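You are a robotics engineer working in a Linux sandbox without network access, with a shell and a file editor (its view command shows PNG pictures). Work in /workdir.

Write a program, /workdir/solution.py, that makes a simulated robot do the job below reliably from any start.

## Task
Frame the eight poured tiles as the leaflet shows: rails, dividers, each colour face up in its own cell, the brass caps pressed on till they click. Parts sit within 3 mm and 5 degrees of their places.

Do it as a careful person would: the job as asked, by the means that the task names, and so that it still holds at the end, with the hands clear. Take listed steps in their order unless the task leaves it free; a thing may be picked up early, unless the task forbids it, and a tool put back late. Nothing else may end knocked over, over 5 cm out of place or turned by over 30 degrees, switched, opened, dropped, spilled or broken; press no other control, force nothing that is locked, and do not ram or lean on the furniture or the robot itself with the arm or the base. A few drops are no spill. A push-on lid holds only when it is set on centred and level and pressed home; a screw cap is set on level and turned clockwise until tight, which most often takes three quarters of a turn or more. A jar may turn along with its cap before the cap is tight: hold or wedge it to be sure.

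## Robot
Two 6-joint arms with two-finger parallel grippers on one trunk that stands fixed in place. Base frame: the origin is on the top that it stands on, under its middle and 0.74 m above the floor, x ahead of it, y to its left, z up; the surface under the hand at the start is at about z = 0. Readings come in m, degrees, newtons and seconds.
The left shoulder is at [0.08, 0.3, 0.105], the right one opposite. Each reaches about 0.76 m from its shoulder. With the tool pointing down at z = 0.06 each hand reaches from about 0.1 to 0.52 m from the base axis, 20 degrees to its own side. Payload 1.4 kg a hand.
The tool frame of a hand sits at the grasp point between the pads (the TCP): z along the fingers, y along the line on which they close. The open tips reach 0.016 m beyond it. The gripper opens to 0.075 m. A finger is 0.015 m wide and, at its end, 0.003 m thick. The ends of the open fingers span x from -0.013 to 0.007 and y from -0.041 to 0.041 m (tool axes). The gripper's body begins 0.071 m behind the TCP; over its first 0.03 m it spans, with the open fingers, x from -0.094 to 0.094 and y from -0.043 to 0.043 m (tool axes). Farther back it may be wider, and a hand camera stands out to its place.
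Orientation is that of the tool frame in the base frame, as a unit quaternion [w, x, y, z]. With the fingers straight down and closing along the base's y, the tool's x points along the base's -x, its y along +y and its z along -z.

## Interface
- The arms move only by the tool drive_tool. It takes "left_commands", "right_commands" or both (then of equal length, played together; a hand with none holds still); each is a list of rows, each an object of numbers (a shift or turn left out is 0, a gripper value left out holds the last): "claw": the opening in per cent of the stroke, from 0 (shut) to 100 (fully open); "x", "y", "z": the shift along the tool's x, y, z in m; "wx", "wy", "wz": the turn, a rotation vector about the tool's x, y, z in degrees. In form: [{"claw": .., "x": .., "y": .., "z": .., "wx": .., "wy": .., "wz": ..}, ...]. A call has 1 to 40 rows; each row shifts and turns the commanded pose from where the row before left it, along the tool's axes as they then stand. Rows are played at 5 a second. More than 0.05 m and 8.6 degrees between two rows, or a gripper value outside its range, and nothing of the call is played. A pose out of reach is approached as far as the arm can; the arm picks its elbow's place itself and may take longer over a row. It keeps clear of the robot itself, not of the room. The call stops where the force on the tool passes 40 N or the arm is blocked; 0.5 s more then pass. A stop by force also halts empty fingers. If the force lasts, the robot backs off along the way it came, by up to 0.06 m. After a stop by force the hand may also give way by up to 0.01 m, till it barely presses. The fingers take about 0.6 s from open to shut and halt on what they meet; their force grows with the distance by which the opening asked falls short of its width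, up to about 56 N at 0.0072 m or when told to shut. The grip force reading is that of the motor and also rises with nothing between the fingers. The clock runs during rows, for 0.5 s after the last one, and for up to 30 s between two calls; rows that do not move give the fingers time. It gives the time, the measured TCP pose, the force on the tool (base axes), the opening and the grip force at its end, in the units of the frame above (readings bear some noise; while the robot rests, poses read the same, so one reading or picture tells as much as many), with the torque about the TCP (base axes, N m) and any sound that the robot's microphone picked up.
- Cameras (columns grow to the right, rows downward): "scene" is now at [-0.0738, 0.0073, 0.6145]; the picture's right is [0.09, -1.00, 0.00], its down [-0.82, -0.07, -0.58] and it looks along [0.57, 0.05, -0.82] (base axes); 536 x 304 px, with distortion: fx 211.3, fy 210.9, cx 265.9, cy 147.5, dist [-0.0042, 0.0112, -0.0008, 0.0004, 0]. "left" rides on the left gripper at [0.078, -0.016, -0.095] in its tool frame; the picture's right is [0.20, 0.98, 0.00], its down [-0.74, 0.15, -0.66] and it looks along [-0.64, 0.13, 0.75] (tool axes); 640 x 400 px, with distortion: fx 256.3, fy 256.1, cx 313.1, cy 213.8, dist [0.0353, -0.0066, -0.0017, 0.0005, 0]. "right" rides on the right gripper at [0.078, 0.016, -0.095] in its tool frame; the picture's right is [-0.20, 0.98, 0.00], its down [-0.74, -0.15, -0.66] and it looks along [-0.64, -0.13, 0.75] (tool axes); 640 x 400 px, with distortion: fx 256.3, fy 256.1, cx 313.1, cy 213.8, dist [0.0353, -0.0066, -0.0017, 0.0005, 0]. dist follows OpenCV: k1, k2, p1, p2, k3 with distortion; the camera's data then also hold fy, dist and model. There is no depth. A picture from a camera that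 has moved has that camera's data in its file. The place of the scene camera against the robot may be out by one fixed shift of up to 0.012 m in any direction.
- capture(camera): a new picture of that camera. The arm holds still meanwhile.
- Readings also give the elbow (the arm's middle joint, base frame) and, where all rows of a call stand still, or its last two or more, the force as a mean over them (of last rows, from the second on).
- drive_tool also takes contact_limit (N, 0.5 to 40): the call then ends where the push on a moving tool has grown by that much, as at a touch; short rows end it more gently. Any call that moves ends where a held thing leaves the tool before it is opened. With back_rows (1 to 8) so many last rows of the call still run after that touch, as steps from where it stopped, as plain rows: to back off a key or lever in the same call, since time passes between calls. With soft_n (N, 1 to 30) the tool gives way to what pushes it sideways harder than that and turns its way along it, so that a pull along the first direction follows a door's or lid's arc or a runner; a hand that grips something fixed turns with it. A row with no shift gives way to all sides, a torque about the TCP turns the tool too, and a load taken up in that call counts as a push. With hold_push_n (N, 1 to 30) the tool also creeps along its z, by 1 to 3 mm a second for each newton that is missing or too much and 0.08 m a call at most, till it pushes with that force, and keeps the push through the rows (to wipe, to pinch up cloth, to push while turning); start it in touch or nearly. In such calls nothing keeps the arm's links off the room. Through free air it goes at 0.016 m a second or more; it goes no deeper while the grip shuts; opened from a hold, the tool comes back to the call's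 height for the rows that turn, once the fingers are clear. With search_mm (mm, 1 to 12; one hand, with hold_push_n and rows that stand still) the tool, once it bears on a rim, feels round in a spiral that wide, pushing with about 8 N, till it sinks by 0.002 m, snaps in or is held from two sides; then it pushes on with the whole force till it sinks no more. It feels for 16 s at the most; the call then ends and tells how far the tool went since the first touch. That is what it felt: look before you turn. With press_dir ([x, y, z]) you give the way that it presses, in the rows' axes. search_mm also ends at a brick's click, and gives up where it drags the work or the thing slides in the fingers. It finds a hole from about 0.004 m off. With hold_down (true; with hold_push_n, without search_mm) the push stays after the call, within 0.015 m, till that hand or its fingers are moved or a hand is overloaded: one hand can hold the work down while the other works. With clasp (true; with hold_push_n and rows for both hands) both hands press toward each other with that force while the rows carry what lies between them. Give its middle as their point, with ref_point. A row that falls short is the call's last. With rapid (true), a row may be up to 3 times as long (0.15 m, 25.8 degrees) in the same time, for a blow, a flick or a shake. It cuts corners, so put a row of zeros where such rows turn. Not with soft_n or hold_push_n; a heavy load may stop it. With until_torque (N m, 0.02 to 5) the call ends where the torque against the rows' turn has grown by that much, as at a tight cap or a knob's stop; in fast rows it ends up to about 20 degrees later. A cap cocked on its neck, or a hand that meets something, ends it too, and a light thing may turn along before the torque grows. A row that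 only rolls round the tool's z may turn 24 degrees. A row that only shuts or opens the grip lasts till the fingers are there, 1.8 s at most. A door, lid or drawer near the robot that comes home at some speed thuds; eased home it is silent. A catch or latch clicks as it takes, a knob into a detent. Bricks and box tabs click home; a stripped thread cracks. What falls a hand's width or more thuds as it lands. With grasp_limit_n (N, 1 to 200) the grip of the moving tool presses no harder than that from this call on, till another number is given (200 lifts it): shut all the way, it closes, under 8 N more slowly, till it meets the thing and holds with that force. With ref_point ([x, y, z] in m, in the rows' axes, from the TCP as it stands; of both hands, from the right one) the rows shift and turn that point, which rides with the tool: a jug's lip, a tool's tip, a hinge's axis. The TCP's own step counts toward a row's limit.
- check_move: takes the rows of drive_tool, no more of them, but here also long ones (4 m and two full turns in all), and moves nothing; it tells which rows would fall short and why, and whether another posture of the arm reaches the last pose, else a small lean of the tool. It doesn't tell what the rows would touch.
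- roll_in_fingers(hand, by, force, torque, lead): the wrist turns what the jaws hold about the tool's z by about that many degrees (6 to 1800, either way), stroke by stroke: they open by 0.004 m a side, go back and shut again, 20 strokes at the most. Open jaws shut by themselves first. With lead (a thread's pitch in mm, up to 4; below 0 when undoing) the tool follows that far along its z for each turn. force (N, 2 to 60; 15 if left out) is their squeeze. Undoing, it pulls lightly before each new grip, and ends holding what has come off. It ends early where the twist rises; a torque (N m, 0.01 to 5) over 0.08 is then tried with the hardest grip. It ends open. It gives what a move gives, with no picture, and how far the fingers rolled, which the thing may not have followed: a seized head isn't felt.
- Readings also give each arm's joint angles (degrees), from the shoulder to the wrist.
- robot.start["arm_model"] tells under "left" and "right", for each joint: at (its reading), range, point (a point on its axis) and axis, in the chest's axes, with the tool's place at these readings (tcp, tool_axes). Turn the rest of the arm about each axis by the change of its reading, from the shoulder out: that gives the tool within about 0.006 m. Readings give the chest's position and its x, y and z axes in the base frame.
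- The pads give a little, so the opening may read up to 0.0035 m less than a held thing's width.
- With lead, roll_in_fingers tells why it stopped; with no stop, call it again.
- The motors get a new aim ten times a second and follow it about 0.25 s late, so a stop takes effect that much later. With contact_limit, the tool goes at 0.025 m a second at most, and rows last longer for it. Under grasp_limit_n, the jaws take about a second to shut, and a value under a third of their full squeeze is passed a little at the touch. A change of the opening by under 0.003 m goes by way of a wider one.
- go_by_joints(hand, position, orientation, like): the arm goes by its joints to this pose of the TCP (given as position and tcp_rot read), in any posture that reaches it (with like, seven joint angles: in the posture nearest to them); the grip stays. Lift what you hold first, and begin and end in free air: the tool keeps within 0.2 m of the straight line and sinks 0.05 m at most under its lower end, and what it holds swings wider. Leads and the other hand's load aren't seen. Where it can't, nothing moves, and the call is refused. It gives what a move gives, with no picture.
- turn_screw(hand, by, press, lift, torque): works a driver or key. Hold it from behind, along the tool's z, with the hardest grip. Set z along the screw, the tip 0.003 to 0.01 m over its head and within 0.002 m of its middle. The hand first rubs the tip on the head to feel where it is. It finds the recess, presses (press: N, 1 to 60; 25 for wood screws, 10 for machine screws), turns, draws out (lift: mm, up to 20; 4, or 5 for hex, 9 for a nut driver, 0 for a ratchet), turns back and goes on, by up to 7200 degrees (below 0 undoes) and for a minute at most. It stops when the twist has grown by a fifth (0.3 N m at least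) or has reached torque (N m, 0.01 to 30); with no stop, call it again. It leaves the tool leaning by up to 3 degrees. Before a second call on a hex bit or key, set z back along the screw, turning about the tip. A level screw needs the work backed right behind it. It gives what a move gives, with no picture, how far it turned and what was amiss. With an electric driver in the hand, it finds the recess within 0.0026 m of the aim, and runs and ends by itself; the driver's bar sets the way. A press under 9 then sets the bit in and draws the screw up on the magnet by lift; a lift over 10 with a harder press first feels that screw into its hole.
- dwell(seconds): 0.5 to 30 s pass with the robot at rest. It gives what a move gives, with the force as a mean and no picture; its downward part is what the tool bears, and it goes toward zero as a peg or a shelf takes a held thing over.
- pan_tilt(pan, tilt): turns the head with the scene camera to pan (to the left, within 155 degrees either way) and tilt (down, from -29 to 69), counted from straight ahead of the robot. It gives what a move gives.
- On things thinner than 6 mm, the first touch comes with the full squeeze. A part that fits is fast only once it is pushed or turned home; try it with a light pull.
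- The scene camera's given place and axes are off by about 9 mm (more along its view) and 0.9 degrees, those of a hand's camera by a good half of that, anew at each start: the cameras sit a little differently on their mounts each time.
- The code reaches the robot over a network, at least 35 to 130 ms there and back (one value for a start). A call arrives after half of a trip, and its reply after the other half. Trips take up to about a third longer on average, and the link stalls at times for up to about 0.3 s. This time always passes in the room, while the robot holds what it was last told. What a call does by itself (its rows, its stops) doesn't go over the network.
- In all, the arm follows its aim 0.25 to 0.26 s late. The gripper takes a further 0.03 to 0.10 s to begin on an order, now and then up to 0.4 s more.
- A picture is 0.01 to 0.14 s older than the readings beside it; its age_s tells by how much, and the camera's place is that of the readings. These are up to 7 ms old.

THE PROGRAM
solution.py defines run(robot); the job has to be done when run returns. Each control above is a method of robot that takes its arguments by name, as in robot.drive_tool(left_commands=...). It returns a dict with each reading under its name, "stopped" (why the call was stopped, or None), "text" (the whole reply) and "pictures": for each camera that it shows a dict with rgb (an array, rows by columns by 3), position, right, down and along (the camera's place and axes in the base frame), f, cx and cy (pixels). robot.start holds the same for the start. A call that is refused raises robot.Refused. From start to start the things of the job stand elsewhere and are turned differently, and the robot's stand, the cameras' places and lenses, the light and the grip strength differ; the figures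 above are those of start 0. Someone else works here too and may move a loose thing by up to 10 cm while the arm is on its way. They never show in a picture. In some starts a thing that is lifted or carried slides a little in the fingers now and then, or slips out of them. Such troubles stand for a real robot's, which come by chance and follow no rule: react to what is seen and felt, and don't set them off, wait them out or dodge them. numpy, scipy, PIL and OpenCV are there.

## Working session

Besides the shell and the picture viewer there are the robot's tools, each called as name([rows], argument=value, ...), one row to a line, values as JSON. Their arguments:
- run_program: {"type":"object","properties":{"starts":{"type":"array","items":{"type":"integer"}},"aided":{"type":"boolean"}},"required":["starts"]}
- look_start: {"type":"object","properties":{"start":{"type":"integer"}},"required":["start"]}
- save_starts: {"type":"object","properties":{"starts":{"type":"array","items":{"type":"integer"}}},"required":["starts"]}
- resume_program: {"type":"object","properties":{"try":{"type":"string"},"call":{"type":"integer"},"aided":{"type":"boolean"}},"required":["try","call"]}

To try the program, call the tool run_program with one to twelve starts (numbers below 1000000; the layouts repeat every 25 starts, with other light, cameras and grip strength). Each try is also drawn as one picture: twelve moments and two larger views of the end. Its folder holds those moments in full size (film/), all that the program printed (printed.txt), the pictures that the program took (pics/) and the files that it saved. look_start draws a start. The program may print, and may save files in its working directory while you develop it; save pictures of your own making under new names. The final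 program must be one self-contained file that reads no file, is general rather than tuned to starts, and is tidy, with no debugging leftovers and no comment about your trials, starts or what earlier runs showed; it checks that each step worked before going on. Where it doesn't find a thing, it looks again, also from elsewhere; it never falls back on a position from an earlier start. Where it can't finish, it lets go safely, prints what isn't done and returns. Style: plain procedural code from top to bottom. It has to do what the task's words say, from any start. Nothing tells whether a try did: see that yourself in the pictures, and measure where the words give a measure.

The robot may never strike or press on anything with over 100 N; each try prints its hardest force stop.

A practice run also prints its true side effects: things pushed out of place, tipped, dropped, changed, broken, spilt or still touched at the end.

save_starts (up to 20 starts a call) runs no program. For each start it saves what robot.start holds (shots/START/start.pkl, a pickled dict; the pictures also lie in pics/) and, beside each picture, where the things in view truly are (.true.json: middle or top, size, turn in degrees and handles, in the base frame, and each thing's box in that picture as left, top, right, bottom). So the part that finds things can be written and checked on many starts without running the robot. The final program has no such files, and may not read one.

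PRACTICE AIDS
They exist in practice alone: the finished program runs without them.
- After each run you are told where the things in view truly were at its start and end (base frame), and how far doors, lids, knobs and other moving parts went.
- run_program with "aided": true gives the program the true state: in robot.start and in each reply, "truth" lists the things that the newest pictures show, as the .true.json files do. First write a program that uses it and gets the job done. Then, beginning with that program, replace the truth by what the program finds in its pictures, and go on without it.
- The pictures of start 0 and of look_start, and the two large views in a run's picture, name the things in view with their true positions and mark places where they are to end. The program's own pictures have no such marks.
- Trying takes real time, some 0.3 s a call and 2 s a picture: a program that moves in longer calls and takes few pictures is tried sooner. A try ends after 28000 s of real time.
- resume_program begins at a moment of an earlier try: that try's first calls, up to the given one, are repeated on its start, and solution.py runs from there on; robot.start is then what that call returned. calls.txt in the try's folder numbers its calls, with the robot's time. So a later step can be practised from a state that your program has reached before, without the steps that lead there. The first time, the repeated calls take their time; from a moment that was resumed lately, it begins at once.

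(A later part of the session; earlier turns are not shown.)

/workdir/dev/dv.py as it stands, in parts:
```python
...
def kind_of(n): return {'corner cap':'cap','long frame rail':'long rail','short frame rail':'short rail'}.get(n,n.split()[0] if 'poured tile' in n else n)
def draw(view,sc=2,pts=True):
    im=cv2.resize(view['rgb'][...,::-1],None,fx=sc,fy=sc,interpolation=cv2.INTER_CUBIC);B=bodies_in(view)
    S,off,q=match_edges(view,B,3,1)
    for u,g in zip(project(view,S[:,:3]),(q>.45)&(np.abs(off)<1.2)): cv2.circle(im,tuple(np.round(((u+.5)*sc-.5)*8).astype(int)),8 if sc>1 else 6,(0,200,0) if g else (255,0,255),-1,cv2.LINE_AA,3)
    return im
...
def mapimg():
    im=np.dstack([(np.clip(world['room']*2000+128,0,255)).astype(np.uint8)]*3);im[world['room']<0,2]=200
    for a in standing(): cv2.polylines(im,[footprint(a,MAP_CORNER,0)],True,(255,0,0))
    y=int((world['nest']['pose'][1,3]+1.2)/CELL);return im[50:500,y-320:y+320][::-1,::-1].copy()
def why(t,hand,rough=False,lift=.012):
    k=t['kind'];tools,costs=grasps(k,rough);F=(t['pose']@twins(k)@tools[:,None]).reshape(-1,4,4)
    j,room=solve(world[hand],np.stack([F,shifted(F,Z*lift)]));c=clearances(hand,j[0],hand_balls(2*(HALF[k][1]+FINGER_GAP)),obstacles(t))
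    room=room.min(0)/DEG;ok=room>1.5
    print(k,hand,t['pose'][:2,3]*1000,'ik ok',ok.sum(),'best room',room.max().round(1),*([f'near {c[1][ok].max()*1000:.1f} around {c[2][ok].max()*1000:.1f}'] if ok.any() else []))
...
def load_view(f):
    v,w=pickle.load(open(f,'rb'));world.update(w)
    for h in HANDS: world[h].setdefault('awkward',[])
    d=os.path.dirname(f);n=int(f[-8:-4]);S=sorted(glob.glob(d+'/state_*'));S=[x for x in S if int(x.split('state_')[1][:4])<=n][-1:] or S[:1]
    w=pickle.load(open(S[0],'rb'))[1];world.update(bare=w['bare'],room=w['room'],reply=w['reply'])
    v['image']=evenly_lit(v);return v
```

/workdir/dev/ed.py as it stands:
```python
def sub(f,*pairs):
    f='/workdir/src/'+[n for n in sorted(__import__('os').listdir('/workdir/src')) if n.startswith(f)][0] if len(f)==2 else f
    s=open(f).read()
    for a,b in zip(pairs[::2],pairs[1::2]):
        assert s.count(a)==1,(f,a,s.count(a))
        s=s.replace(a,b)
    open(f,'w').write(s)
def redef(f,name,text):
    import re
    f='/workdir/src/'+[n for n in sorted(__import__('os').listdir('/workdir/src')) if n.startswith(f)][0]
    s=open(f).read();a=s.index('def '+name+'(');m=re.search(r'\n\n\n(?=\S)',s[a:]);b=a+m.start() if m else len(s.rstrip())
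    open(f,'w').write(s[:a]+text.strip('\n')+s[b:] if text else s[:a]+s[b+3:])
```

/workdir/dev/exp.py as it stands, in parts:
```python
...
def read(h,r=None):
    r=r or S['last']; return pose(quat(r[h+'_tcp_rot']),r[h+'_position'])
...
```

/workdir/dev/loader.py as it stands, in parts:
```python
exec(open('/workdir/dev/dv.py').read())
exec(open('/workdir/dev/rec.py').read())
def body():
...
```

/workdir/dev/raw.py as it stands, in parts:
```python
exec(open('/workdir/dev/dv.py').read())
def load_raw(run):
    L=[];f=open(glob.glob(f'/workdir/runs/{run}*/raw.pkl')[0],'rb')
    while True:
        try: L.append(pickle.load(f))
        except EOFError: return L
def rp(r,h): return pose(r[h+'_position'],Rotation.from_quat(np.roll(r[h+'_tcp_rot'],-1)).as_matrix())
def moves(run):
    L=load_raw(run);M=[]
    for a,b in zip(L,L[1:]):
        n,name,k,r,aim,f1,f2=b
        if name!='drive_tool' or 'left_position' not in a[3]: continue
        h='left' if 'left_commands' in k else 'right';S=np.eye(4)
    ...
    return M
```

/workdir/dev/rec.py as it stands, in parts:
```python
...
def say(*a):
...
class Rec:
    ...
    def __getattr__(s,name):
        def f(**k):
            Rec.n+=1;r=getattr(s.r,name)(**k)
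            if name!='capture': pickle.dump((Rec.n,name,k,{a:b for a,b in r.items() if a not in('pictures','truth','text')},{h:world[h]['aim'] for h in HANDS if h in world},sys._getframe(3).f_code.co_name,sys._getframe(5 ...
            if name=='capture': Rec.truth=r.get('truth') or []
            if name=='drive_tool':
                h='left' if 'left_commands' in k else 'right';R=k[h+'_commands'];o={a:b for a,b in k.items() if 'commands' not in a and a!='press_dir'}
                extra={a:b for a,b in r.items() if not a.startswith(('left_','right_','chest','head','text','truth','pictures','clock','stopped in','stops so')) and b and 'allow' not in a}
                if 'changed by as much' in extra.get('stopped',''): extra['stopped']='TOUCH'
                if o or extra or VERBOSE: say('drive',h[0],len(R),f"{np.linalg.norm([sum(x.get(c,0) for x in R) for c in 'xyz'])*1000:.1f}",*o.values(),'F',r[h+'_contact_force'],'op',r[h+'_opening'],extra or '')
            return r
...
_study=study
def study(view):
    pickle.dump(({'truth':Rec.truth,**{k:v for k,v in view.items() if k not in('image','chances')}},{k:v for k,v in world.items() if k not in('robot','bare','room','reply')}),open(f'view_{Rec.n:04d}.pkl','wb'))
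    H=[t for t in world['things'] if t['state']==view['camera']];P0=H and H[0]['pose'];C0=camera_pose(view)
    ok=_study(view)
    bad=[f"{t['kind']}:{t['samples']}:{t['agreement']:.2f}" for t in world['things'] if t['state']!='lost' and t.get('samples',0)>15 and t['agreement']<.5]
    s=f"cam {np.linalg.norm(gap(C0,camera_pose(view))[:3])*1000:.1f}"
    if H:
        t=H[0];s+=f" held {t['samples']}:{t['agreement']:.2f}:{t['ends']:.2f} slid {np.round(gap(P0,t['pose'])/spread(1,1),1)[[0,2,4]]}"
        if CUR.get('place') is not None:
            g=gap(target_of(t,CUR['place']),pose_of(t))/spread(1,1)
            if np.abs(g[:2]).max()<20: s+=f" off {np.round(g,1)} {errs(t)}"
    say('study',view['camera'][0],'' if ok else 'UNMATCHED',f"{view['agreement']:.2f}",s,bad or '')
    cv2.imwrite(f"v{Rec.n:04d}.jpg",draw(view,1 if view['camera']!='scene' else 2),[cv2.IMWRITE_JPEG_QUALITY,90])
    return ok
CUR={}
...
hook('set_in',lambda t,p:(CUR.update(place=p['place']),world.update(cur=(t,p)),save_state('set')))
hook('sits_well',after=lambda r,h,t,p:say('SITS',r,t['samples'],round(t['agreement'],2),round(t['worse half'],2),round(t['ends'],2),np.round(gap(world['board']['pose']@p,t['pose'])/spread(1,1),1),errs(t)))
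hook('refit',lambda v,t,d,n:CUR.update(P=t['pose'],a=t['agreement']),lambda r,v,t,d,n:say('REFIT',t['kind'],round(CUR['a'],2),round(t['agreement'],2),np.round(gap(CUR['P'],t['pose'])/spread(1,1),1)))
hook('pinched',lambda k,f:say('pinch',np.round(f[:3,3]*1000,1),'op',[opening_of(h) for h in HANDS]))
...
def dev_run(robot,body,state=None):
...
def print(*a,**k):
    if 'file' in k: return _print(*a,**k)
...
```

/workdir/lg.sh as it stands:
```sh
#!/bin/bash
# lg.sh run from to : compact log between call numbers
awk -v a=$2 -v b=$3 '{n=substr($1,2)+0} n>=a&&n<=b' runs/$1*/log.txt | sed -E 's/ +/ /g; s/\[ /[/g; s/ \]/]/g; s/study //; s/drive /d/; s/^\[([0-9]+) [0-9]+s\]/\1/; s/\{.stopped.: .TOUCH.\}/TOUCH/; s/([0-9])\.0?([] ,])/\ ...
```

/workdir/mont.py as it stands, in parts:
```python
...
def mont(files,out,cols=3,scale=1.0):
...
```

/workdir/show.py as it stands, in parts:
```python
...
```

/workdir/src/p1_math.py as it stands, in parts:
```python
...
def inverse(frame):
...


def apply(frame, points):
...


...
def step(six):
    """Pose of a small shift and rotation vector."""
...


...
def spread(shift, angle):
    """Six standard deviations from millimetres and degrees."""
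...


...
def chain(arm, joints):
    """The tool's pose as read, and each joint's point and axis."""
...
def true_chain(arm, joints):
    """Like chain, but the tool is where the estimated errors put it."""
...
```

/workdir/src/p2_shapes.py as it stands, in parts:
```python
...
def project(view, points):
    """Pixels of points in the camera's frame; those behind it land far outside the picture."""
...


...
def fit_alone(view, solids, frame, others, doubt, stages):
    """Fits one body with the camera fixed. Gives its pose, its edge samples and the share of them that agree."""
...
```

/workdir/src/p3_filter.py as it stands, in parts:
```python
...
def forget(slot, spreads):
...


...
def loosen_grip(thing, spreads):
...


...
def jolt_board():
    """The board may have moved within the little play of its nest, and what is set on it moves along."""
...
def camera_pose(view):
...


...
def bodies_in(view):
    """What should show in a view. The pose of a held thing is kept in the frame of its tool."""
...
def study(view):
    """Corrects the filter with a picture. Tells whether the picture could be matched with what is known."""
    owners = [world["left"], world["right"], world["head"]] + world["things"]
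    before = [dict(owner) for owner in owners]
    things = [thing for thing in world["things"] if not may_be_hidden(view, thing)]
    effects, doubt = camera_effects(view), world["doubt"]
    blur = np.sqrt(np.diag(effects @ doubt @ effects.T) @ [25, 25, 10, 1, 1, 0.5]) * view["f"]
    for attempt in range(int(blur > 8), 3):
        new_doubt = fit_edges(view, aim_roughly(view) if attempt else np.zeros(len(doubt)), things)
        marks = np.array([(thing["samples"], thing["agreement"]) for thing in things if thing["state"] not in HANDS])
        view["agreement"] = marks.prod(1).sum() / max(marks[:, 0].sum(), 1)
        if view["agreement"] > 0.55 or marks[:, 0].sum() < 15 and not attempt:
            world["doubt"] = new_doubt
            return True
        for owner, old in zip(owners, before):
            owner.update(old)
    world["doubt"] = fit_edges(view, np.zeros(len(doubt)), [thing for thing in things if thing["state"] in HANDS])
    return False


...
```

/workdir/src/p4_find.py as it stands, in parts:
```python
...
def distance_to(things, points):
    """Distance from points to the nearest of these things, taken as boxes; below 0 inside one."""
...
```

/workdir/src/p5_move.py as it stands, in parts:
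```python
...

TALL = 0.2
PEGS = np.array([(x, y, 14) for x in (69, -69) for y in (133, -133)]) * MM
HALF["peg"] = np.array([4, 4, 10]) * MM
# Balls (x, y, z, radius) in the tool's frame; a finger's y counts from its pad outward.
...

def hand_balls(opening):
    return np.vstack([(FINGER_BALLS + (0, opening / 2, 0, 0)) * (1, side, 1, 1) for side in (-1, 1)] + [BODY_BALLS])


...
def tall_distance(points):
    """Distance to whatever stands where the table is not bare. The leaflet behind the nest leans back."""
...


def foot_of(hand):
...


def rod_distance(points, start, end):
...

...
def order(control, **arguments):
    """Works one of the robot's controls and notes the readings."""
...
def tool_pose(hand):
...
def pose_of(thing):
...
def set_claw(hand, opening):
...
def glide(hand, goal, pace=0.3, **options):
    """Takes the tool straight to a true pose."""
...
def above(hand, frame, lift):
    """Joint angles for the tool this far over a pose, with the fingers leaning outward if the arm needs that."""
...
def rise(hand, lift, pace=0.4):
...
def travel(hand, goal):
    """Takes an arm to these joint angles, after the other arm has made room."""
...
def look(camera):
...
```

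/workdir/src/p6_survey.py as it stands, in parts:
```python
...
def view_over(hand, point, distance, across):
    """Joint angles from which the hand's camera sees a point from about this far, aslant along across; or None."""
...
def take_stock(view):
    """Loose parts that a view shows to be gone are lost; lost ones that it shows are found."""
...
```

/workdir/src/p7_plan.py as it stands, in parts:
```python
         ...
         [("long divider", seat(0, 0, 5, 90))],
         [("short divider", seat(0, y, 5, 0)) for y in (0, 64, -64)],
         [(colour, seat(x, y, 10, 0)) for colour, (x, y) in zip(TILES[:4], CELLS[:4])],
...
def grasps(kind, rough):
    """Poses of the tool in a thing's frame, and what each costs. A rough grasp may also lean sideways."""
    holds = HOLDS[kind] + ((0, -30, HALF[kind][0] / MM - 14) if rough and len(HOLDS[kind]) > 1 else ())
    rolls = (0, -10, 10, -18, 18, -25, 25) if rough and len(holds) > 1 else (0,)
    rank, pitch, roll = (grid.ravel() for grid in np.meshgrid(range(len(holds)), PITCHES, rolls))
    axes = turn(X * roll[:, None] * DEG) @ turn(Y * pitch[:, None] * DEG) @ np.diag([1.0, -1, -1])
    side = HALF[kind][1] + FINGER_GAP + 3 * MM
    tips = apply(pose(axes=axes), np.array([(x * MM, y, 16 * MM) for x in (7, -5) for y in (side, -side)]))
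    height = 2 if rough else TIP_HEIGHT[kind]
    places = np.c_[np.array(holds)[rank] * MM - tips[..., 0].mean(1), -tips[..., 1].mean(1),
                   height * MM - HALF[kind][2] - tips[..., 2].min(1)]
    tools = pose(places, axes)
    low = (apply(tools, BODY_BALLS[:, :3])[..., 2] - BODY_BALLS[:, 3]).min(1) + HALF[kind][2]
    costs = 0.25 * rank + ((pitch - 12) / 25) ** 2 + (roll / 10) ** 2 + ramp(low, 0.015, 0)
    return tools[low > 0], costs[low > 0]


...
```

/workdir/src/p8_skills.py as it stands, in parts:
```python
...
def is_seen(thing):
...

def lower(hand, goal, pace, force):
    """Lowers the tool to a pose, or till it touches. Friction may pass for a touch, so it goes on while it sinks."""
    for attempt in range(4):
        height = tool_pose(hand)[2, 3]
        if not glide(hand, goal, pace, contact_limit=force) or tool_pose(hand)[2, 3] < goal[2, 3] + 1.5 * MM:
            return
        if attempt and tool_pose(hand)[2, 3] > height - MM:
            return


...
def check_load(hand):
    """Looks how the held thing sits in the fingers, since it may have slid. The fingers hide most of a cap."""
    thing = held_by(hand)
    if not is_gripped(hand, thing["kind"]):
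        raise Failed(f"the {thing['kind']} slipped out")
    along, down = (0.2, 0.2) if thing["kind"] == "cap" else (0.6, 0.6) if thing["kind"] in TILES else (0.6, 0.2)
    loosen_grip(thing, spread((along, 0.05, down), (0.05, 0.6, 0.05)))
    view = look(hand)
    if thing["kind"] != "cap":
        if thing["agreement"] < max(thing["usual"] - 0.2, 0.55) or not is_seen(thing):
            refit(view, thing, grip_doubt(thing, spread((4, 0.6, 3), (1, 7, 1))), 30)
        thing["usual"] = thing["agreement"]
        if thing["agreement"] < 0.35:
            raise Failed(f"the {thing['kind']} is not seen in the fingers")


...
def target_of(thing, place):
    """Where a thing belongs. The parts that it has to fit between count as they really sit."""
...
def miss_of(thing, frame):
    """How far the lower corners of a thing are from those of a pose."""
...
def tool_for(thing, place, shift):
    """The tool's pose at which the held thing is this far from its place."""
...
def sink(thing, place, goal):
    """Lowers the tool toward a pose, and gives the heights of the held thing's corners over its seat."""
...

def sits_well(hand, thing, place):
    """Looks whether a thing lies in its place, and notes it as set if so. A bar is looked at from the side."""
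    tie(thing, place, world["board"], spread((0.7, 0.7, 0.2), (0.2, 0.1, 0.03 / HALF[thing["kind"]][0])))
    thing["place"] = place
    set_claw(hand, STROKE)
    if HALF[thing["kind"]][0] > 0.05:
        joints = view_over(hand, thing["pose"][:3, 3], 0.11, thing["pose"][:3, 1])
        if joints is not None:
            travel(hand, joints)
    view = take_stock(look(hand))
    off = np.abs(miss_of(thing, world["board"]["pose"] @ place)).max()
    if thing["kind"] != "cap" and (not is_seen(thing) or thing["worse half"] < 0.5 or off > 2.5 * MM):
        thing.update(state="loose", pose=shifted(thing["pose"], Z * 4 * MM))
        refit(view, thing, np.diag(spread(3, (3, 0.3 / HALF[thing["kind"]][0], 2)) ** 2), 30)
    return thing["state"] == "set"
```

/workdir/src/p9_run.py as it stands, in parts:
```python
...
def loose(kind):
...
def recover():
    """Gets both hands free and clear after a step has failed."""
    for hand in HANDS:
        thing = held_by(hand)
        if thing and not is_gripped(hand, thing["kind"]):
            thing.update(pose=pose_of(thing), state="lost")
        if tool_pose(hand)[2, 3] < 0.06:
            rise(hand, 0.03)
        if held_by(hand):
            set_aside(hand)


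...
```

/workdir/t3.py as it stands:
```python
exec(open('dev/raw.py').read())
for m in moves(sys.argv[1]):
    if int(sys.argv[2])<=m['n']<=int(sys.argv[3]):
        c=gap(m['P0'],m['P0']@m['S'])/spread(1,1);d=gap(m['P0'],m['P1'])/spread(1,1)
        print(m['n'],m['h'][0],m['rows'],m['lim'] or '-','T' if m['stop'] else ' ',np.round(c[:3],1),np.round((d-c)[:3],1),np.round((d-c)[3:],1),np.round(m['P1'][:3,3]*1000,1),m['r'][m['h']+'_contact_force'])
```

```bash
cd /workdir; export OPENBLAS_NUM_THREADS=1; cat > t.py <<'EOF'
exec(open('dev/dv.py').read())
ims=[]
for run,k in (('019_start103','cap'),('019_start105','cream')):
    world.update(pickle.load(open(sorted(glob.glob(f'runs/{run}/state_*end*'))[-1],'rb'))[1])
    t=loose(k)[0]
    for h in HANDS: why(t,h);why(t,h,True)
    im=mapimg();ims.append(im)
    V=sorted(glob.glob(f'runs/{run}/view_*'))[-60:];best=[]
    for f in V:
        v=load_view(f);P=apply(inverse(camera_pose(v)),t['pose'][None,:3,3]);u=project(v,P)[0]
        if v['camera']!='scene' and 150<u[0]<490 and 30<u[1]<200: best.append((P[0,2],f))
    v=load_view(min(best)[1]);study(v);ims.append(cv2.resize(draw(v,1),(640,450)));print(min(best))
mont(ims,'pics/m.png',2,1)
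EOF
python3 t.py; cat mont.py
```

```text
cap left [ 715.08 -150.16] ik ok 0 best room -57.3
cap left [ 715.08 -150.16] ik ok 0 best room -57.3
cap right [ 715.08 -150.16] ik ok 0 best room 1.5
cap right [ 715.08 -150.16] ik ok 1 best room 1.5 near -8.9 around -18.0
(np.float64(0.17670488371911763), 'runs/019_start103/view_0272.pkl')
cream left [642.09 282.35] ik ok 4 best room 16.4 near 77.5 around -8.0
cream left [642.09 282.35] ik ok 5 best room 16.8 near 79.4 around -4.0
cream right [642.09 282.35] ik ok 0 best room -57.3
cream right [642.09 282.35] ik ok 0 best room -57.3
(np.float64(0.16234823510299623), 'runs/019_start105/view_0528.pkl')
import sys,cv2,numpy as np
def mont(files,out,cols=3,scale=1.0):
    ims=[]
    for f in files:
        im=cv2.imread(f) if isinstance(f,str) else f
        im=cv2.resize(im,None,fx=scale,fy=scale,interpolation=cv2.INTER_CUBIC if scale>1 else cv2.INTER_AREA) if scale!=1 else im.copy()
        if isinstance(f,str): cv2.putText(im,f.split('/')[-1][:-4],(4,14),0,.5,(0,0,255),1)
        ims.append(im)
    H=max(i.shape[0] for i in ims);W=max(i.shape[1] for i in ims)
    ims=[cv2.copyMakeBorder(i,0,H-i.shape[0],0,W-i.shape[1],0) for i in ims]
    while len(ims)%cols: ims.append(np.zeros_like(ims[0]))
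    cv2.imwrite(out,np.vstack([np.hstack(ims[r:r+cols]) for r in range(0,len(ims),cols)]))
if __name__=='__main__':
    mont(sys.argv[3:],'/workdir/pics/m.png',int(sys.argv[1]),float(sys.argv[2]))
```

View /workdir/pics/m.png

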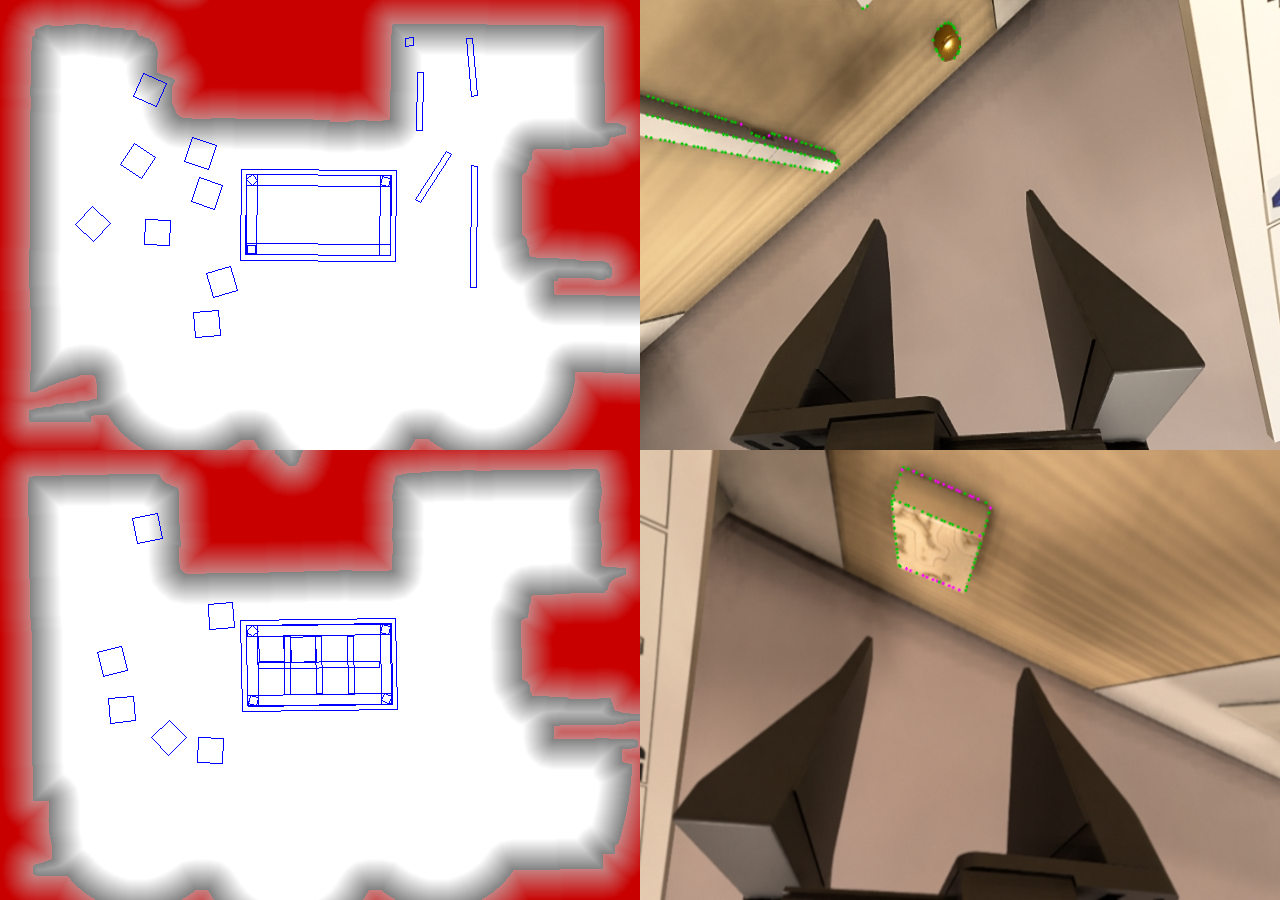

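```bash
cd /workdir; export OPENBLAS_NUM_THREADS=1; cat > t.py <<'EOF'
exec(open('dev/dv.py').read())
import collections
def truths(s):
    L=[]
    for f in glob.glob(f'shots/{s}/pics/*.true.json'):
        j=json.load(open(f));L+=j if isinstance(j,list) else j.get('things',[])
    return list({tuple(t['centre']):t for t in L}.values())
print(truths(3)[0])
im=np.full((700,1200,3),255,np.uint8)
for s in range(40):
    T=truths(s);c=collections.Counter(kind_of(t['name']) for t in T)
    lf=[t for t in T if 'leaflet' in t['name']];b=[t for t in T if 'board' in t['name'] or 'nest' in t['name']]
    if s<25: print(s,sum(c[k] for k in set(KINDS[2:])),'caps',c['cap'],[(t['centre'],t['yaw']) for t in lf+b],[(t['name'][:9],t['centre'][:2]) for t in T if t['centre'][0]>.6 and kind_of(t['name']) in KINDS])
print(lf, set(t['name'] for s in range(40) for t in truths(s)))
EOF
python3 t.py | cut -c1-330
```

```text
{'name': 'long frame rail', 'centre': [0.504, 0.055, 0.006], 'size': [0.288, 0.022, 0.012], 'yaw': -89.0, 'tilt': 0, 'foot_top_z': [0.0, 0.012], 'box': [-38, 141, 188, 197]}
0 16 caps 0 [] []
1 16 caps 0 [] []
2 16 caps 0 [] [('short div', [0.64, -0.51])]
3 16 caps 0 [] [('short div', [0.661, -0.278]), ('cream pou', [0.61, 0.364])]
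4 16 caps 0 [] [('short div', [0.605, -0.359])]
5 16 caps 0 [] [('short div', [0.621, -0.382]), ('cream pou', [0.639, 0.264])]
6 16 caps 1 [] [('short div', [0.615, -0.259])]
7 16 caps 0 [] [('short div', [0.62, -0.156])]
8 16 caps 0 [] [('short div', [0.655, -0.222]), ('short div', [0.672, -0.338]), ('gold pour', [0.607, 0.368])]
9 16 caps 0 [] [('short div', [0.602, -0.224])]
10 16 caps 0 [] []
11 16 caps 0 [] [('short div', [0.624, -0.358])]
12 16 caps 0 [] [('short fra', [0.664, -0.242])]
13 16 caps 0 [] [('short div', [0.63, -0.497])]
14 16 caps 0 [] [('short div', [0.63, -0.353])]
15 16 caps 0 [] [('blue pour', [0.615, 0.184])]
16 16 caps 1 [] []
17 16 caps 1 [] [('short div', [0.644, -0.208])]
18 16 caps 0 [] []
19 16 caps 1 [] []
20 16 caps 0 [] []
21 16 caps 0 [] [('short div', [0.637, -0.36])]
22 16 caps 1 [] []
23 16 caps 0 [] [('cream pou', [0.664, 0.315])]
24 16 caps 0 [] [('cream pou', [0.607, 0.359])]
[] {'long frame rail', 'green poured tile', 'purple poured tile', 'pink poured tile', 'corner cap', 'gold poured tile', 'red poured tile', 'cream poured tile', 'long divider', 'blue poured tile', 'short frame rail', 'teal poured tile', 'short divider'}
```

```bash
cd /workdir; export OPENBLAS_NUM_THREADS=1; python3 t3.py 019_start103 165 170; ./lg.sh 019_start106 404 480 150; python3 show.py 019_start102 2 3 170 0 470 200 624r 624 647 669r 669 692 >/dev/null 2>&1 || python3 show.py 019_start102 1.5 3 170 0 470 200 624r 624 647 669r 669
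```

```text
165 l 2 -   [0. 0. 0.] [-0.6 -0.5 -0.4] [ 0.  -0.  -0.1] [ 357.8 -178.3   69.4] [0.6, -0.9, 0.1]
166 l 2 -   [  0.5   5.5 -32.6] [0.  2.8 1.8] [ 0.3  0.2 -0. ] [ 358.3 -170.    38.6] [4.2, -7.2, 1.2]
168 l 1 -   [ 0.7 -2.7 -3.5] [0.2 0.7 0.3] [-0.1  0.1  0.2] [ 359.2 -172.    35.4] [2.5, -3.3, 0.9]
169 l 3 12   [ -0.1  -0.4 -12.3] [-0.1  0.5  3. ] [-0.2 -0.2 -0.3] [ 359.  -171.9   26.1] [-2.2, 3.3, 0.6]
170 l 2 -   [ 0.1  0.8 31.9] [-1.4 -0.4 -2.5] [0.4 0.2 0.1] [ 357.7 -171.5   55.5] [-2.1, 2.0, -1.2]
407 l 1.00 cam 1.1 
410 l 1.00 cam 0.8 
412 dl 2 8.6 12 F [0, 0.1, 0.1] op 0.0612 
413 pinch [2.4 -0.1 20.3] op [0.049, 0.0746]
414 PRINT Trying again: the teal slipped out
414 === BRING teal [32 96]
414 SEARCH teal [204.44 424.21 42.35]
415 dl 9 108.7 F [1, 0.3, 0.6] op 0 {'stopped': 'stopped in row 2 (left hand): the held thing left the tool; the commanded pose is now the measured on
415 PRINT Trying again: the left arm stopped: stopped in row 2 (left hand): the held thing left the tool; the commanded pose is now the measured one
415 === BRING teal [32 96]
415 SEARCH teal [204.44 424.21 42.35]
417 l 0.88 cam 1.4 
417 l 0.90 cam 0.3 
417 plan teal [205 426] l c1.4 p15 
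420 l 1.00 cam 0.5 
423 l 0.99 cam 0.5 
425 dl 3 9 12 F [0.6, 1.3, 1.3] op 0.0609 
426 pinch [2.1 -0.8 20] op [0.049, 0.0746]
428 l 1.00 cam 0.6 held 78:0.99:0.96 slid [1 -0.1 0] 
430 l 0.98 cam 0.5 held 77:0.96:0.96 slid [0.4 -0.4 -0.1] off [-0.6 1.9 24.5 0.3 0.3 0.5] true z 49 t0 
432 l 0.98 cam 0.7 held 77:0.96:0.91 slid [0.3 -0.3 0] off [-0 0.4 15.4 -0.2 -0.3 0.3] true z 40 t0 
433 dl 7 18.2 6 F [1.5, -0.7, 2.8] op 0.049 TOUCH
434 dl 2 3.6 6 F [-0.8, 1.6, 4.5] op 0.049 
435 l 0.98 cam 0.5 held 51:0.98:0.94 slid [-0.1 -0.4 -0.7] off [0.8 -0.7 0.4 0 -0.8 -0.1] true z 24 t0 
439 l 0.98 cam 0.4 
439 SITS True 63 0.98 0.94 0.94 [0.2 -0.2 0 -0 -0 0] true z 23 t0
439 === BRING gold [32 32]
439 plan gold [426 329] l c0.1 p15 
442 l 0.95 cam 0.7 
445 l 0.93 cam 0.4 
447 dl 2 8.9 12 F [0.3, 0.6, 1.2] op 0.061 
448 pinch [2.2 -0.2 20.6] op [0.0487, 0.0746]
450 l 0.93 cam 0.8 held 78:0.94:0.91 slid [-0.2 -0.1 0.5] 
452 l 0.99 cam 0.9 held 78:0.94:0.91 slid [0.2 -0.2 0.2] off [1.8 -1.9 30 -0.5 0.2 -0.4] true z 54 t1 
454 l 0.97 cam 0.7 held 77:0.65:0.62 slid [-0 0 -0.2] off [-1 0.6 12.5 0.2 0.2 0.1] true z 36 t0 
454 l 0.98 cam 0 held 80:0.76:0.81 slid [-0.1 0 0] off [-5.4 0.2 9.8 -0.1 -24.7 0.5] true z 36 t0 
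454 REFIT gold 0.65 0.76 [5 -0.4 1.4 0.3 -25 -0.6]
455 dl 40 17 6 F [1.2, -1.5, 0.3] op 0.0487 TOUCH
456 dl 37 14.5 6 F [2.1, -1.6, 0.1] op 0.0487 TOUCH
457 dl 36 13.4 6 F [1.8, -3, 0.1] op 0.0487 TOUCH
458 l 0.99 cam 0.6 held 75:0.87:0.93 slid [-0.3 -0.5 2.5] off [-3.8 -0.1 4.1 0.6 -13.3 0.3] true z 29 t9 
458 WIGGLE 3.0
459 dl 40 11.7 20 F [-4.1, 1, 2.7] op 0.0487 
460 dl 14 2.3 20 F [4.1, -3.2, 9.3] op 0.0487 
461 dl 4 10.4 6 F [-0.4, 0.3, 1.2] op 0.0487 TOUCH
462 dl 5 10.9 6 F [-3, 1.8, -0.3] op 0.0487 TOUCH
463 l 0.97 cam 1 held 79:0.89:0.94 slid [0.4 -0 -3.1] off [-4.6 -1.4 7.3 -0.9 -2.3 0.3] true z 32 t22 
464 PRINT Trying again: the left arm can't reach that far
467 l 0.98 cam 0.9 held 100:0.58:0.60 slid [-0 -0.1 0.2] 
468 dl 8 31.6 8 F [-0.6, -0.7, 1.9] op 0.0487 TOUCH
469 dl 3 10.9 8 F [-0.9, -0.4, 1] op 0.0487 TOUCH
471 === BRING gold [32 32]
471 plan gold [203 84] l c0.1 p15 
474 l 0.94 cam 0.8 
474 plan gold [193 82] l c0.1 p15 
477 l 0.96 cam 0.8 
480 l 0.95 cam 0.1 
```

View /workdir/pics/m.png

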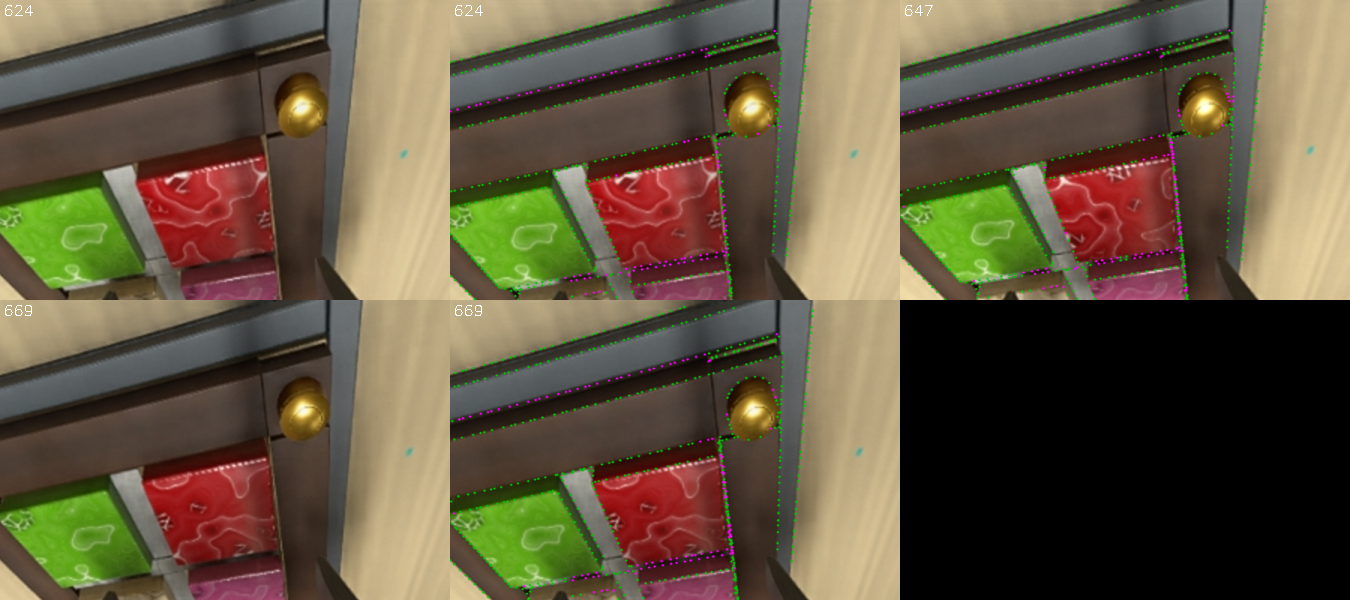

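```bash
cd /workdir; ./lg.sh 019_start104 0 9999 150 | grep -E "SITS|BRING|WIGGLE" | sed -E 's/=== BRING//; s/SITS True [0-9]+ [0-9.]+ [0-9.]+ [0-9.]+//' | tr '\n' ' ' | fold -w 3000; echo; ./lg.sh 019_start104 612 680 150 | grep -E "held|WIG|PRINT"; ./lg.sh 019_start104 690 730 150 | grep -E "held|WIG|PRINT"; python3 show.py 019_start104 2 2 150 0 470 220 611r 678r 726r 2>&1 | tail -1; ls runs/019_start104/view_06[01]* runs/019_start104/view_067* runs/019_start104/view_072*
```

```text
28  long rail [69 0] 53  [-0.4 0.3 0 0 -0 0] true z 19 t0 53  long rail [-69 0] 71 WIGGLE 3.0 81 WIGGLE 3.4 91  [-0.1 0.3 0 -0 0 0.2] true z 19 t0 91  short rail [0 133] 111 WIGGLE 3.0 121  [-0.1 0.1 -0 0 0 -0] true z 19 t0 121  short rail [0 -133] 139 WIGGLE 3.0 143 WIGGLE 3.0 154  [-0.3 -0.1 -0 -0 -0 0.3] true z 19 t0 154  cap [69 133] 177  [0.3 0.2 0 0 -0 0.1]  177  cap [69 -133] 200  [0.3 0.3 0 0 -0 0]  200  cap [-69 133] 223  [0.5 -0.3 0 -0 0 -0.3]  223  cap [-69 -133] 245  [0.6 -0.2 0.1 -0 -0 0.3]  245  long divider [0 0] 292  [-1.1 0.4 -0.1 0 -0.1 -0.1] true z 18 t0 292  short divider [0 0] 315  [-0.1 -0.2 -0 0 0 -0.1] true z 18 t0 315  short divider [0 64] 333 WIGGLE 3.0 349  [0.2 -1.1 -0.1 0 0 0] true z 18 t0 349  short divider [0 -64] 383 WIGGLE 3.0 387 WIGGLE 3.0 402  [-0.1 -0.9 -0.1 0 0 0] true z 18 t0 402  teal [32 96] 425  [-0 -0.5 -0 0 -0 0.4] true z 23 t0 425  gold [32 32] 447  [-0.6 -0.4 -0 -0 -0.1 0.7] true z 23 t0 447  cream [32 -32] 470  [-0.5 -0.9 -0.1 0 -0.1 0.2] true z 23 t0 470  green [32 -96] 493  [-0.9 -0.7 -0.1 0 0 -0.4] true z 23 t0 493  blue [-32 96] 516  [-0.4 -0.3 -0 -0 -0 0.6] true z 23 t0 516  purple [-32 32] 538  [-0.3 -1 -0 -0 -0 0.4] true z 23 t0 538  pink [-32 -32] 547  pink [-32 -32] 557  pink [-32 -32] 565  pink [-32 -32] 574  pink [-32 -32] 584  pink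 [-32 -32] 608  [0.7 -1.7 0.1 -0 -0 0.2] true z 23 t0 608  red [-32 -96] 628 WIGGLE 3.0 638 WIGGLE 3.4 642 WIGGLE 3.4 652 WIGGLE 3.8 662 WIGGLE 4.2 672 WIGGLE 4.6 684  red [-32 -96] 703 WIGGLE 3.0 713 WIGGLE 3.4 727  [-1.6 -1.3 -0.1 -0 0 0.1] true z 23 t0 
620 l 0.90 cam 0.2 held 79:0.87:0.96 slid [-0.4 -0.3 0.5] 
622 l 0.89 cam 0.8 held 82:0.88:0.96 slid [-0.2 0.1 -0.1] off [0.9 -0.1 26.3 -0.1 -0.1 -0.3] true z 50 t0 
624 l 0.92 cam 0.8 held 84:0.94:0.88 slid [-0 0.2 -0] off [-0.9 2.5 12.8 0.2 0.1 -0.3] true z 36 t0 
628 l 0.88 cam 0.6 held 57:0.84:0.79 slid [-0 -0 -0.1] off [-0.2 3.1 9.5 -0.1 0 -0] true z 33 t0 
628 WIGGLE 3.0
632 l 0.86 cam 1 held 66:0.77:0.73 slid [0 0 0.2] off [1.4 0.1 10.7 -0.5 -0.1 0.3] true z 34 t1 
635 l 0.86 cam 0.6 held 79:0.86:0.85 slid [-0.1 0 -0.1] off [1.7 1.8 14.6 -0 -0.5 -0] true z 38 t1 
638 l 0.85 cam 0.2 held 57:0.82:0.79 slid [0.1 0 0.1] off [1.2 2.5 11.2 0.1 -0.4 0] true z 35 t0 
638 WIGGLE 3.4
642 l 0.88 cam 0.4 held 74:0.77:0.77 slid [-0 -0 -0] off [-0.1 -1.6 9.5 -0.2 0.1 -0.5] true z 33 t1 
642 WIGGLE 3.4
646 l 0.87 cam 0.1 held 79:0.84:0.81 slid [-0 -0 -0] off [-0.1 -0.8 11.1 -0.5 -0.2 -0.3] true z 35 t1 
649 l 0.86 cam 0.4 held 79:0.91:0.88 slid [-0.1 0 0] off [1 2.1 15.5 0.4 -0.5 -0.3] true z 39 t1 
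652 l 0.87 cam 0.4 held 58:0.83:0.76 slid [0 0 -0] off [0.3 2.7 10.5 0.4 -0.3 -0] true z 34 t0 
652 WIGGLE 3.8
656 l 0.85 cam 0.4 held 79:0.84:0.73 slid [-0 -0.1 0] off [0.8 -0.7 12.4 -0.7 0.1 -0.4] true z 36 t1 
659 l 0.86 cam 0.6 held 79:0.90:0.85 slid [0 0 0.1] off [1.2 1.5 13 0.4 0 -0.4] true z 36 t0 
662 l 0.88 cam 0.3 held 58:0.84:0.80 slid [0.1 0.1 0] off [0.7 2.2 11.2 0.4 0.1 -0.4] true z 35 t0 
662 WIGGLE 4.2
666 l 0.87 cam 0.3 held 63:0.86:0.85 slid [0.1 -0.1 0.2] off [1 -0.7 10.9 -0.7 -0.3 -0.2] true z 34 t1 
669 l 0.86 cam 0.5 held 79:0.85:0.73 slid [-0.1 -0 -0.2] off [0.2 1.8 14 0.1 0.1 -0.4] true z 37 t0 
672 l 0.89 cam 0.3 held 58:0.74:0.71 slid [0 -0 0] off [-0.2 2.3 9.5 0.2 0.1 -0.3] true z 33 t0 
672 WIGGLE 4.6
677 l 0.87 cam 0.3 held 57:0.84:0.88 slid [0.1 -0 0.2] off [0.7 0.4 10.2 -0.1 0 -0.3] true z 34 t0 
678 PRINT Trying again: the red does not go in
696 r 0.91 cam 0.3 held 92:0.99:0.99 slid [-0 0.2 0.2] ['short divider:30:0.30']
698 r 0.93 cam 0.5 held 92:0.98:0.96 slid [-0.1 0.1 -0] off [-0.8 1.2 24.9 0.4 -0.1 0.4] true z 48 t1 
700 r 0.92 cam 0.9 held 91:0.98:0.96 slid [-0 0.2 0.1] off [-0.8 -1.5 16 -0.6 0.1 -0.1] true z 40 t0 
703 r 0.93 cam 0.2 held 91:0.93:0.94 slid [0 0.3 0.2] off [-0.6 -0 9.1 -0.6 -0.1 -0.2] true z 33 t0 
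703 WIGGLE 3.0
707 r 0.93 cam 0.5 held 92:0.96:0.96 slid [-0.2 -0.2 -0.5] off [-0.5 1.8 8.7 1.1 0.3 -0.2] true z 32 t1 
710 r 0.92 cam 0.9 held 91:0.97:0.95 slid [0.1 0.1 0.1] off [-1.1 -1 14.2 -0.5 0.2 -0.1] true z 38 t0 
713 r 0.93 cam 0.6 held 68:0.99:0.96 slid [0 0 0.2] off [-1.5 -0.3 9 -0.5 -0 -0.2] true z 33 t0 
713 WIGGLE 3.4
717 r 0.94 cam 0.3 held 91:0.97:0.96 slid [-0.2 -0.1 -0.7] off [-1.7 1.5 8.6 1.2 0 0.1] true z 32 t1 
720 r 0.93 cam 0.3 held 91:0.97:0.96 slid [0.1 0.1 0.1] off [-0.6 -0.2 15 -0 0.3 0.2] true z 39 t0 
723 r 0.92 cam 0.3 held 60:0.80:0.74 slid [0.2 0.1 0.5] off [-1.6 -0.1 -1 -0.7 -0 -0.1] true z 23 t0 
IndexError: list index out of range
runs/019_start104/view_0601.pkl
runs/019_start104/view_0604.pkl
runs/019_start104/view_0608.pkl
runs/019_start104/view_0612.pkl
runs/019_start104/view_0615.pkl
runs/019_start104/view_0672.pkl
runs/019_start104/view_0677.pkl
runs/019_start104/view_0720.pkl
runs/019_start104/view_0723.pkl
runs/019_start104/view_0727.pkl
```

```bash
cd /workdir; cat > /tmp/e2.py <<'EOF'
exec(open('/workdir/dev/ed.py').read())
# body model
sub('p4','''

def hand_balls(''','''# The balls by which the robot keeps a hand clear of itself.
GUARD_BALLS = np.array([(-35, -0, -82, 65), (82, 19, -126, 11), (82, -19, -126, 11), (-1, 0, -35, 23), (-51, 0, -58, 30)]) * MM


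def hand_balls('''.replace('-0,','0,'))
redef('p4','clearances','''
def body_distance(arm, joints, balls):
    """Least distance from balls on the tool to the robot's upper arm, its two feet and its post."""
    tool, links, _ = chain(arm, joints)
    points = apply(tool, balls[:, :3])
    feet = [world[hand]["points"][0] * (1, 1, 0) + (0.007, 0, 0.046) for hand in HANDS]
    rods = [(foot - 0.073 * Y, foot + 0.073 * Y, 0.04) for foot in feet]
    rods += [(-0.005 * X, -0.005 * X + 0.6 * Z, 0.05), (links[..., 1, :], links[..., 2, :], 0.05)]
    return (np.min([rod_distance(points, start, end) - radius for start, end, radius in rods], 0) - balls[:, 3]).min(-1)


def clearances(hand, joints, balls, things):
    """For each posture, the least distance to the table, to these things, and to tall things and the robot."""
    tool, links, _ = true_chain(world[hand], joints)
    points, radii = apply(tool, balls[:, :3]), balls[:, 3]
    low, near = points[..., 2] - radii < 0.07, np.ones(points.shape[:-1])
    near[low] = distance_to(things, points[low])
    forearm = np.concatenate([links[..., 2:, :], (links[..., 2:3, :] + 2 * links[..., 3:4, :]) / 3], -2)
    post = (foot_of("left") + foot_of("right")) / 2 - X * 0.06
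    around = np.min([(tall_distance(points) - radii).min(-1) + MAP_SLACK, tall_distance(forearm).min(-1) - 0.04,
                     rod_distance(forearm, post, post + 0.6 * Z).min(-1) - 0.08,
                     body_distance(world[hand], joints, np.vstack([GUARD_BALLS, balls[balls[:, 3] < 4 * MM]]))], 0)
    return (points[..., 2] - radii).min(-1), (near - radii).min(-1), around
''')
sub('p4','TALL = 0.2\n','TALL = 0.2\nMAP_SLACK = 0 * MM\n')
# refit with a way back
sub('p3','''def study(view):
    """Corrects the filter with a picture. Tells whether the picture could be matched with what is known."""
    owners = [world["left"], world["right"], world["head"]] + world["things"]
    before = [dict(owner) for owner in owners]
''','''def snapshot():
    return world["doubt"].copy(), [(owner, dict(owner)) for owner in [world[name] for name in HANDS + ("head",)] + world["things"]]


def restore(saved):
    world["doubt"] = saved[0].copy()
    for owner, old in saved[1]:
        owner.update(old)


def study(view):
    """Corrects the filter with a picture. Tells whether the picture could be matched with what is known."""
    before = snapshot()
''','''        for owner, old in zip(owners, before):
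            owner.update(old)
''','''        restore(before)
''')
redef('p3','refit','''
def refit(view, thing, doubt, lift=0.0):
    """Seeks a thing within this doubt from many starts, and moves it if it clearly fits better there."""
    outer = inverse(world[thing["state"]]["mount"] if thing["state"] in HANDS else camera_pose(view))
    shape, others = SHAPES[thing["kind"]], [body for body in bodies_in(view) if body[2] is not thing]
    shifts = world["random"].multivariate_normal(np.r_[Z * lift, 0, 0, 0], doubt, 30, method="cholesky")
    starts, before, needed = outer @ thing["pose"] @ step(shifts), snapshot(), max(thing["agreement"] + 0.18, 0.5)
    for stages, kept in ((((9, 1), (4, 1)), 4), (((6, 1), (3, 1), (3, 1)), 1)):
        fits = [fit_alone(view, shape, start, others, doubt / 6, stages) for start in starts]
        fits.sort(key=lambda fit: -fit[1] * fit[2] / (fit[1] + 3))
        starts = [fit[0] for fit in fits[:kept]]
    if fits[0][2] > needed:
        thing["pose"] = inverse(outer) @ fits[0][0]
        forget(thing["slot"], spread(0.05, 0.05))
        world["doubt"][np.ix_(thing["slot"], thing["slot"])] += doubt / 16
        study(view)
        if thing["agreement"] < needed:
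            restore(before)
''')
sub('p8','spread((4, 0.6, 3), (1, 7, 1))), 30)','spread((4, 0.6, 3), (1, 7, 1))))')
redef('p8','sits_well','''
def sits_well(hand, thing, place):
    """Looks whether a thing lies in its place, and notes it as set if so. A bar is looked at from the side."""
    tie(thing, place, world["board"], spread((0.7, 0.7, 0.2), (0.2, 0.1, 0.03 / HALF[thing["kind"]][0])))
    thing["place"] = place
    set_claw(hand, STROKE)
    if HALF[thing["kind"]][0] > 0.05:
        joints = view_over(hand, thing["pose"][:3, 3], 0.11, thing["pose"][:3, 1])
        if joints is not None:
            travel(hand, joints)
    view = take_stock(look(hand))
    if thing["kind"] != "cap":
        if not is_seen(thing) or thing["worse half"] < 0.6:
            refit(view, thing, np.diag(spread(3, (3, 0.3 / HALF[thing["kind"]][0], 2)) ** 2), 4 * MM)
        misses = np.abs(miss_of(thing, world["board"]["pose"] @ place))
        if not is_seen(thing) or misses[:, 2].max() > 2.5 * MM or misses.mean(0).max() > 2.8 * MM:
            thing["state"] = "loose"
    return thing["state"] == "set"
''')
redef('p8','lower','''
def lower(hand, goal, pace, force):
    """Lowers the tool to a pose, or till it touches. Friction may pass for a touch, so it goes on while it sinks."""
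    for attempt in range(4):
        height = tool_pose(hand)[2, 3]
        glide(hand, goal, pace, contact_limit=force)
        if tool_pose(hand)[2, 3] < goal[2, 3] + 1.5 * MM or attempt and tool_pose(hand)[2, 3] > height - MM:
            return
''')
sub('p7','for y in (0, 64, -64)]','for y in (64, -64, 0)]',
'''    holds = HOLDS[kind] + ((0, -30, HALF[kind][0] / MM - 14) if rough and len(HOLDS[kind]) > 1 else ())
    rolls = (0, -10, 10, -18, 18, -25, 25) if rough and len(holds) > 1 else (0,)
''','''    holds, rolls = HOLDS[kind], (0,)
    if rough and kind in TILES + ("cap",):
        holds, rolls = (0, 14) if kind in TILES else holds, (0, -10, 10)
    elif rough:
        holds, rolls = holds + (0, -30, HALF[kind][0] / MM - 14), (0, -10, 10, -18, 18, -25, 25)
''')
sub('p9','''            thing.update(pose=pose_of(thing), state="lost")
''','''            thing.update(pose=pose_of(thing), state="lost")
            set_claw(hand, 2 * HALF[thing["kind"]][1] + 0.01)
''')
sub('/workdir/dev/rec.py','lambda v,t,d,n:CUR','lambda v,t,*n:CUR','lambda r,v,t,d,n:say','lambda r,v,t,*n:say')
EOF
python3 /tmp/e2.py; cat > solution.py <<'EOF'
exec(open('/workdir/dev/dv.py').read())
exec(open('/workdir/dev/rec.py').read())
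def body():
    thing,plan=world['cur'];place=plan['place'];CUR['place']=place;hand=thing['state'];kind=thing['kind'];rng=np.random.default_rng(3)
    travel(hand, above(hand, tool_for(thing, place, Z * 0), (ENTRY[kind] + 14) * MM))
    check_load(hand)
    for i in range(10):
        off=rng.normal(size=3)*(1.5,1.5,0)*MM
        glide(hand, tool_for(thing, place, off+Z * (ENTRY[kind] + 3) * MM));check_load(hand)
        h=sink(thing,place,tool_for(thing,place,off-3*MM*Z))
        if h.mean()>3*MM:
            r=order('drive_tool',**{hand+'_commands':[{}]*2},hold_push_n=6,search_mm=(4,6)[i%2],press_dir=(-tool_pose(hand)[2,:3]).tolist())
            world[hand]['aim']=world[hand]['joints']
            say('SEARCH_MM',r['text'][-420:].replace('\n',' | '))
            jolt_board();loosen_grip(thing, spread((0.3, 0, 0.3), (0, 1.5, 0)));check_load(hand)
        rise(hand,max((ENTRY[kind]+3)*MM-miss_of(thing,target_of(thing,place))[:,2].min(),2*MM),.15)
def run(robot):
    dev_run(robot,body,'/workdir/runs/019_start104/state_0620_set.pkl')
EOF
ls runs/019_start104/state_06*
```

```text
runs/019_start104/state_0608_bring.pkl
runs/019_start104/state_0620_set.pkl
runs/019_start104/state_0684_bring.pkl
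runs/019_start104/state_0696_set.pkl
Traceback (most recent call last):
  File "/tmp/e2.py", line 3, in <module>
    sub('p4','''
    ~~~^^^^^^^^^
    
    
    ...<3 lines>...
    
    
    def hand_balls('''.replace('-0,','0,'))
    ^^^^^^^^^^^^^^^^^^^^^^^^^^^^^^^^^^^^^^^
  File "<string>", line 5, in sub
AssertionError: ('/workdir/src/p4_find.py', '\n\ndef hand_balls(', 0)
```

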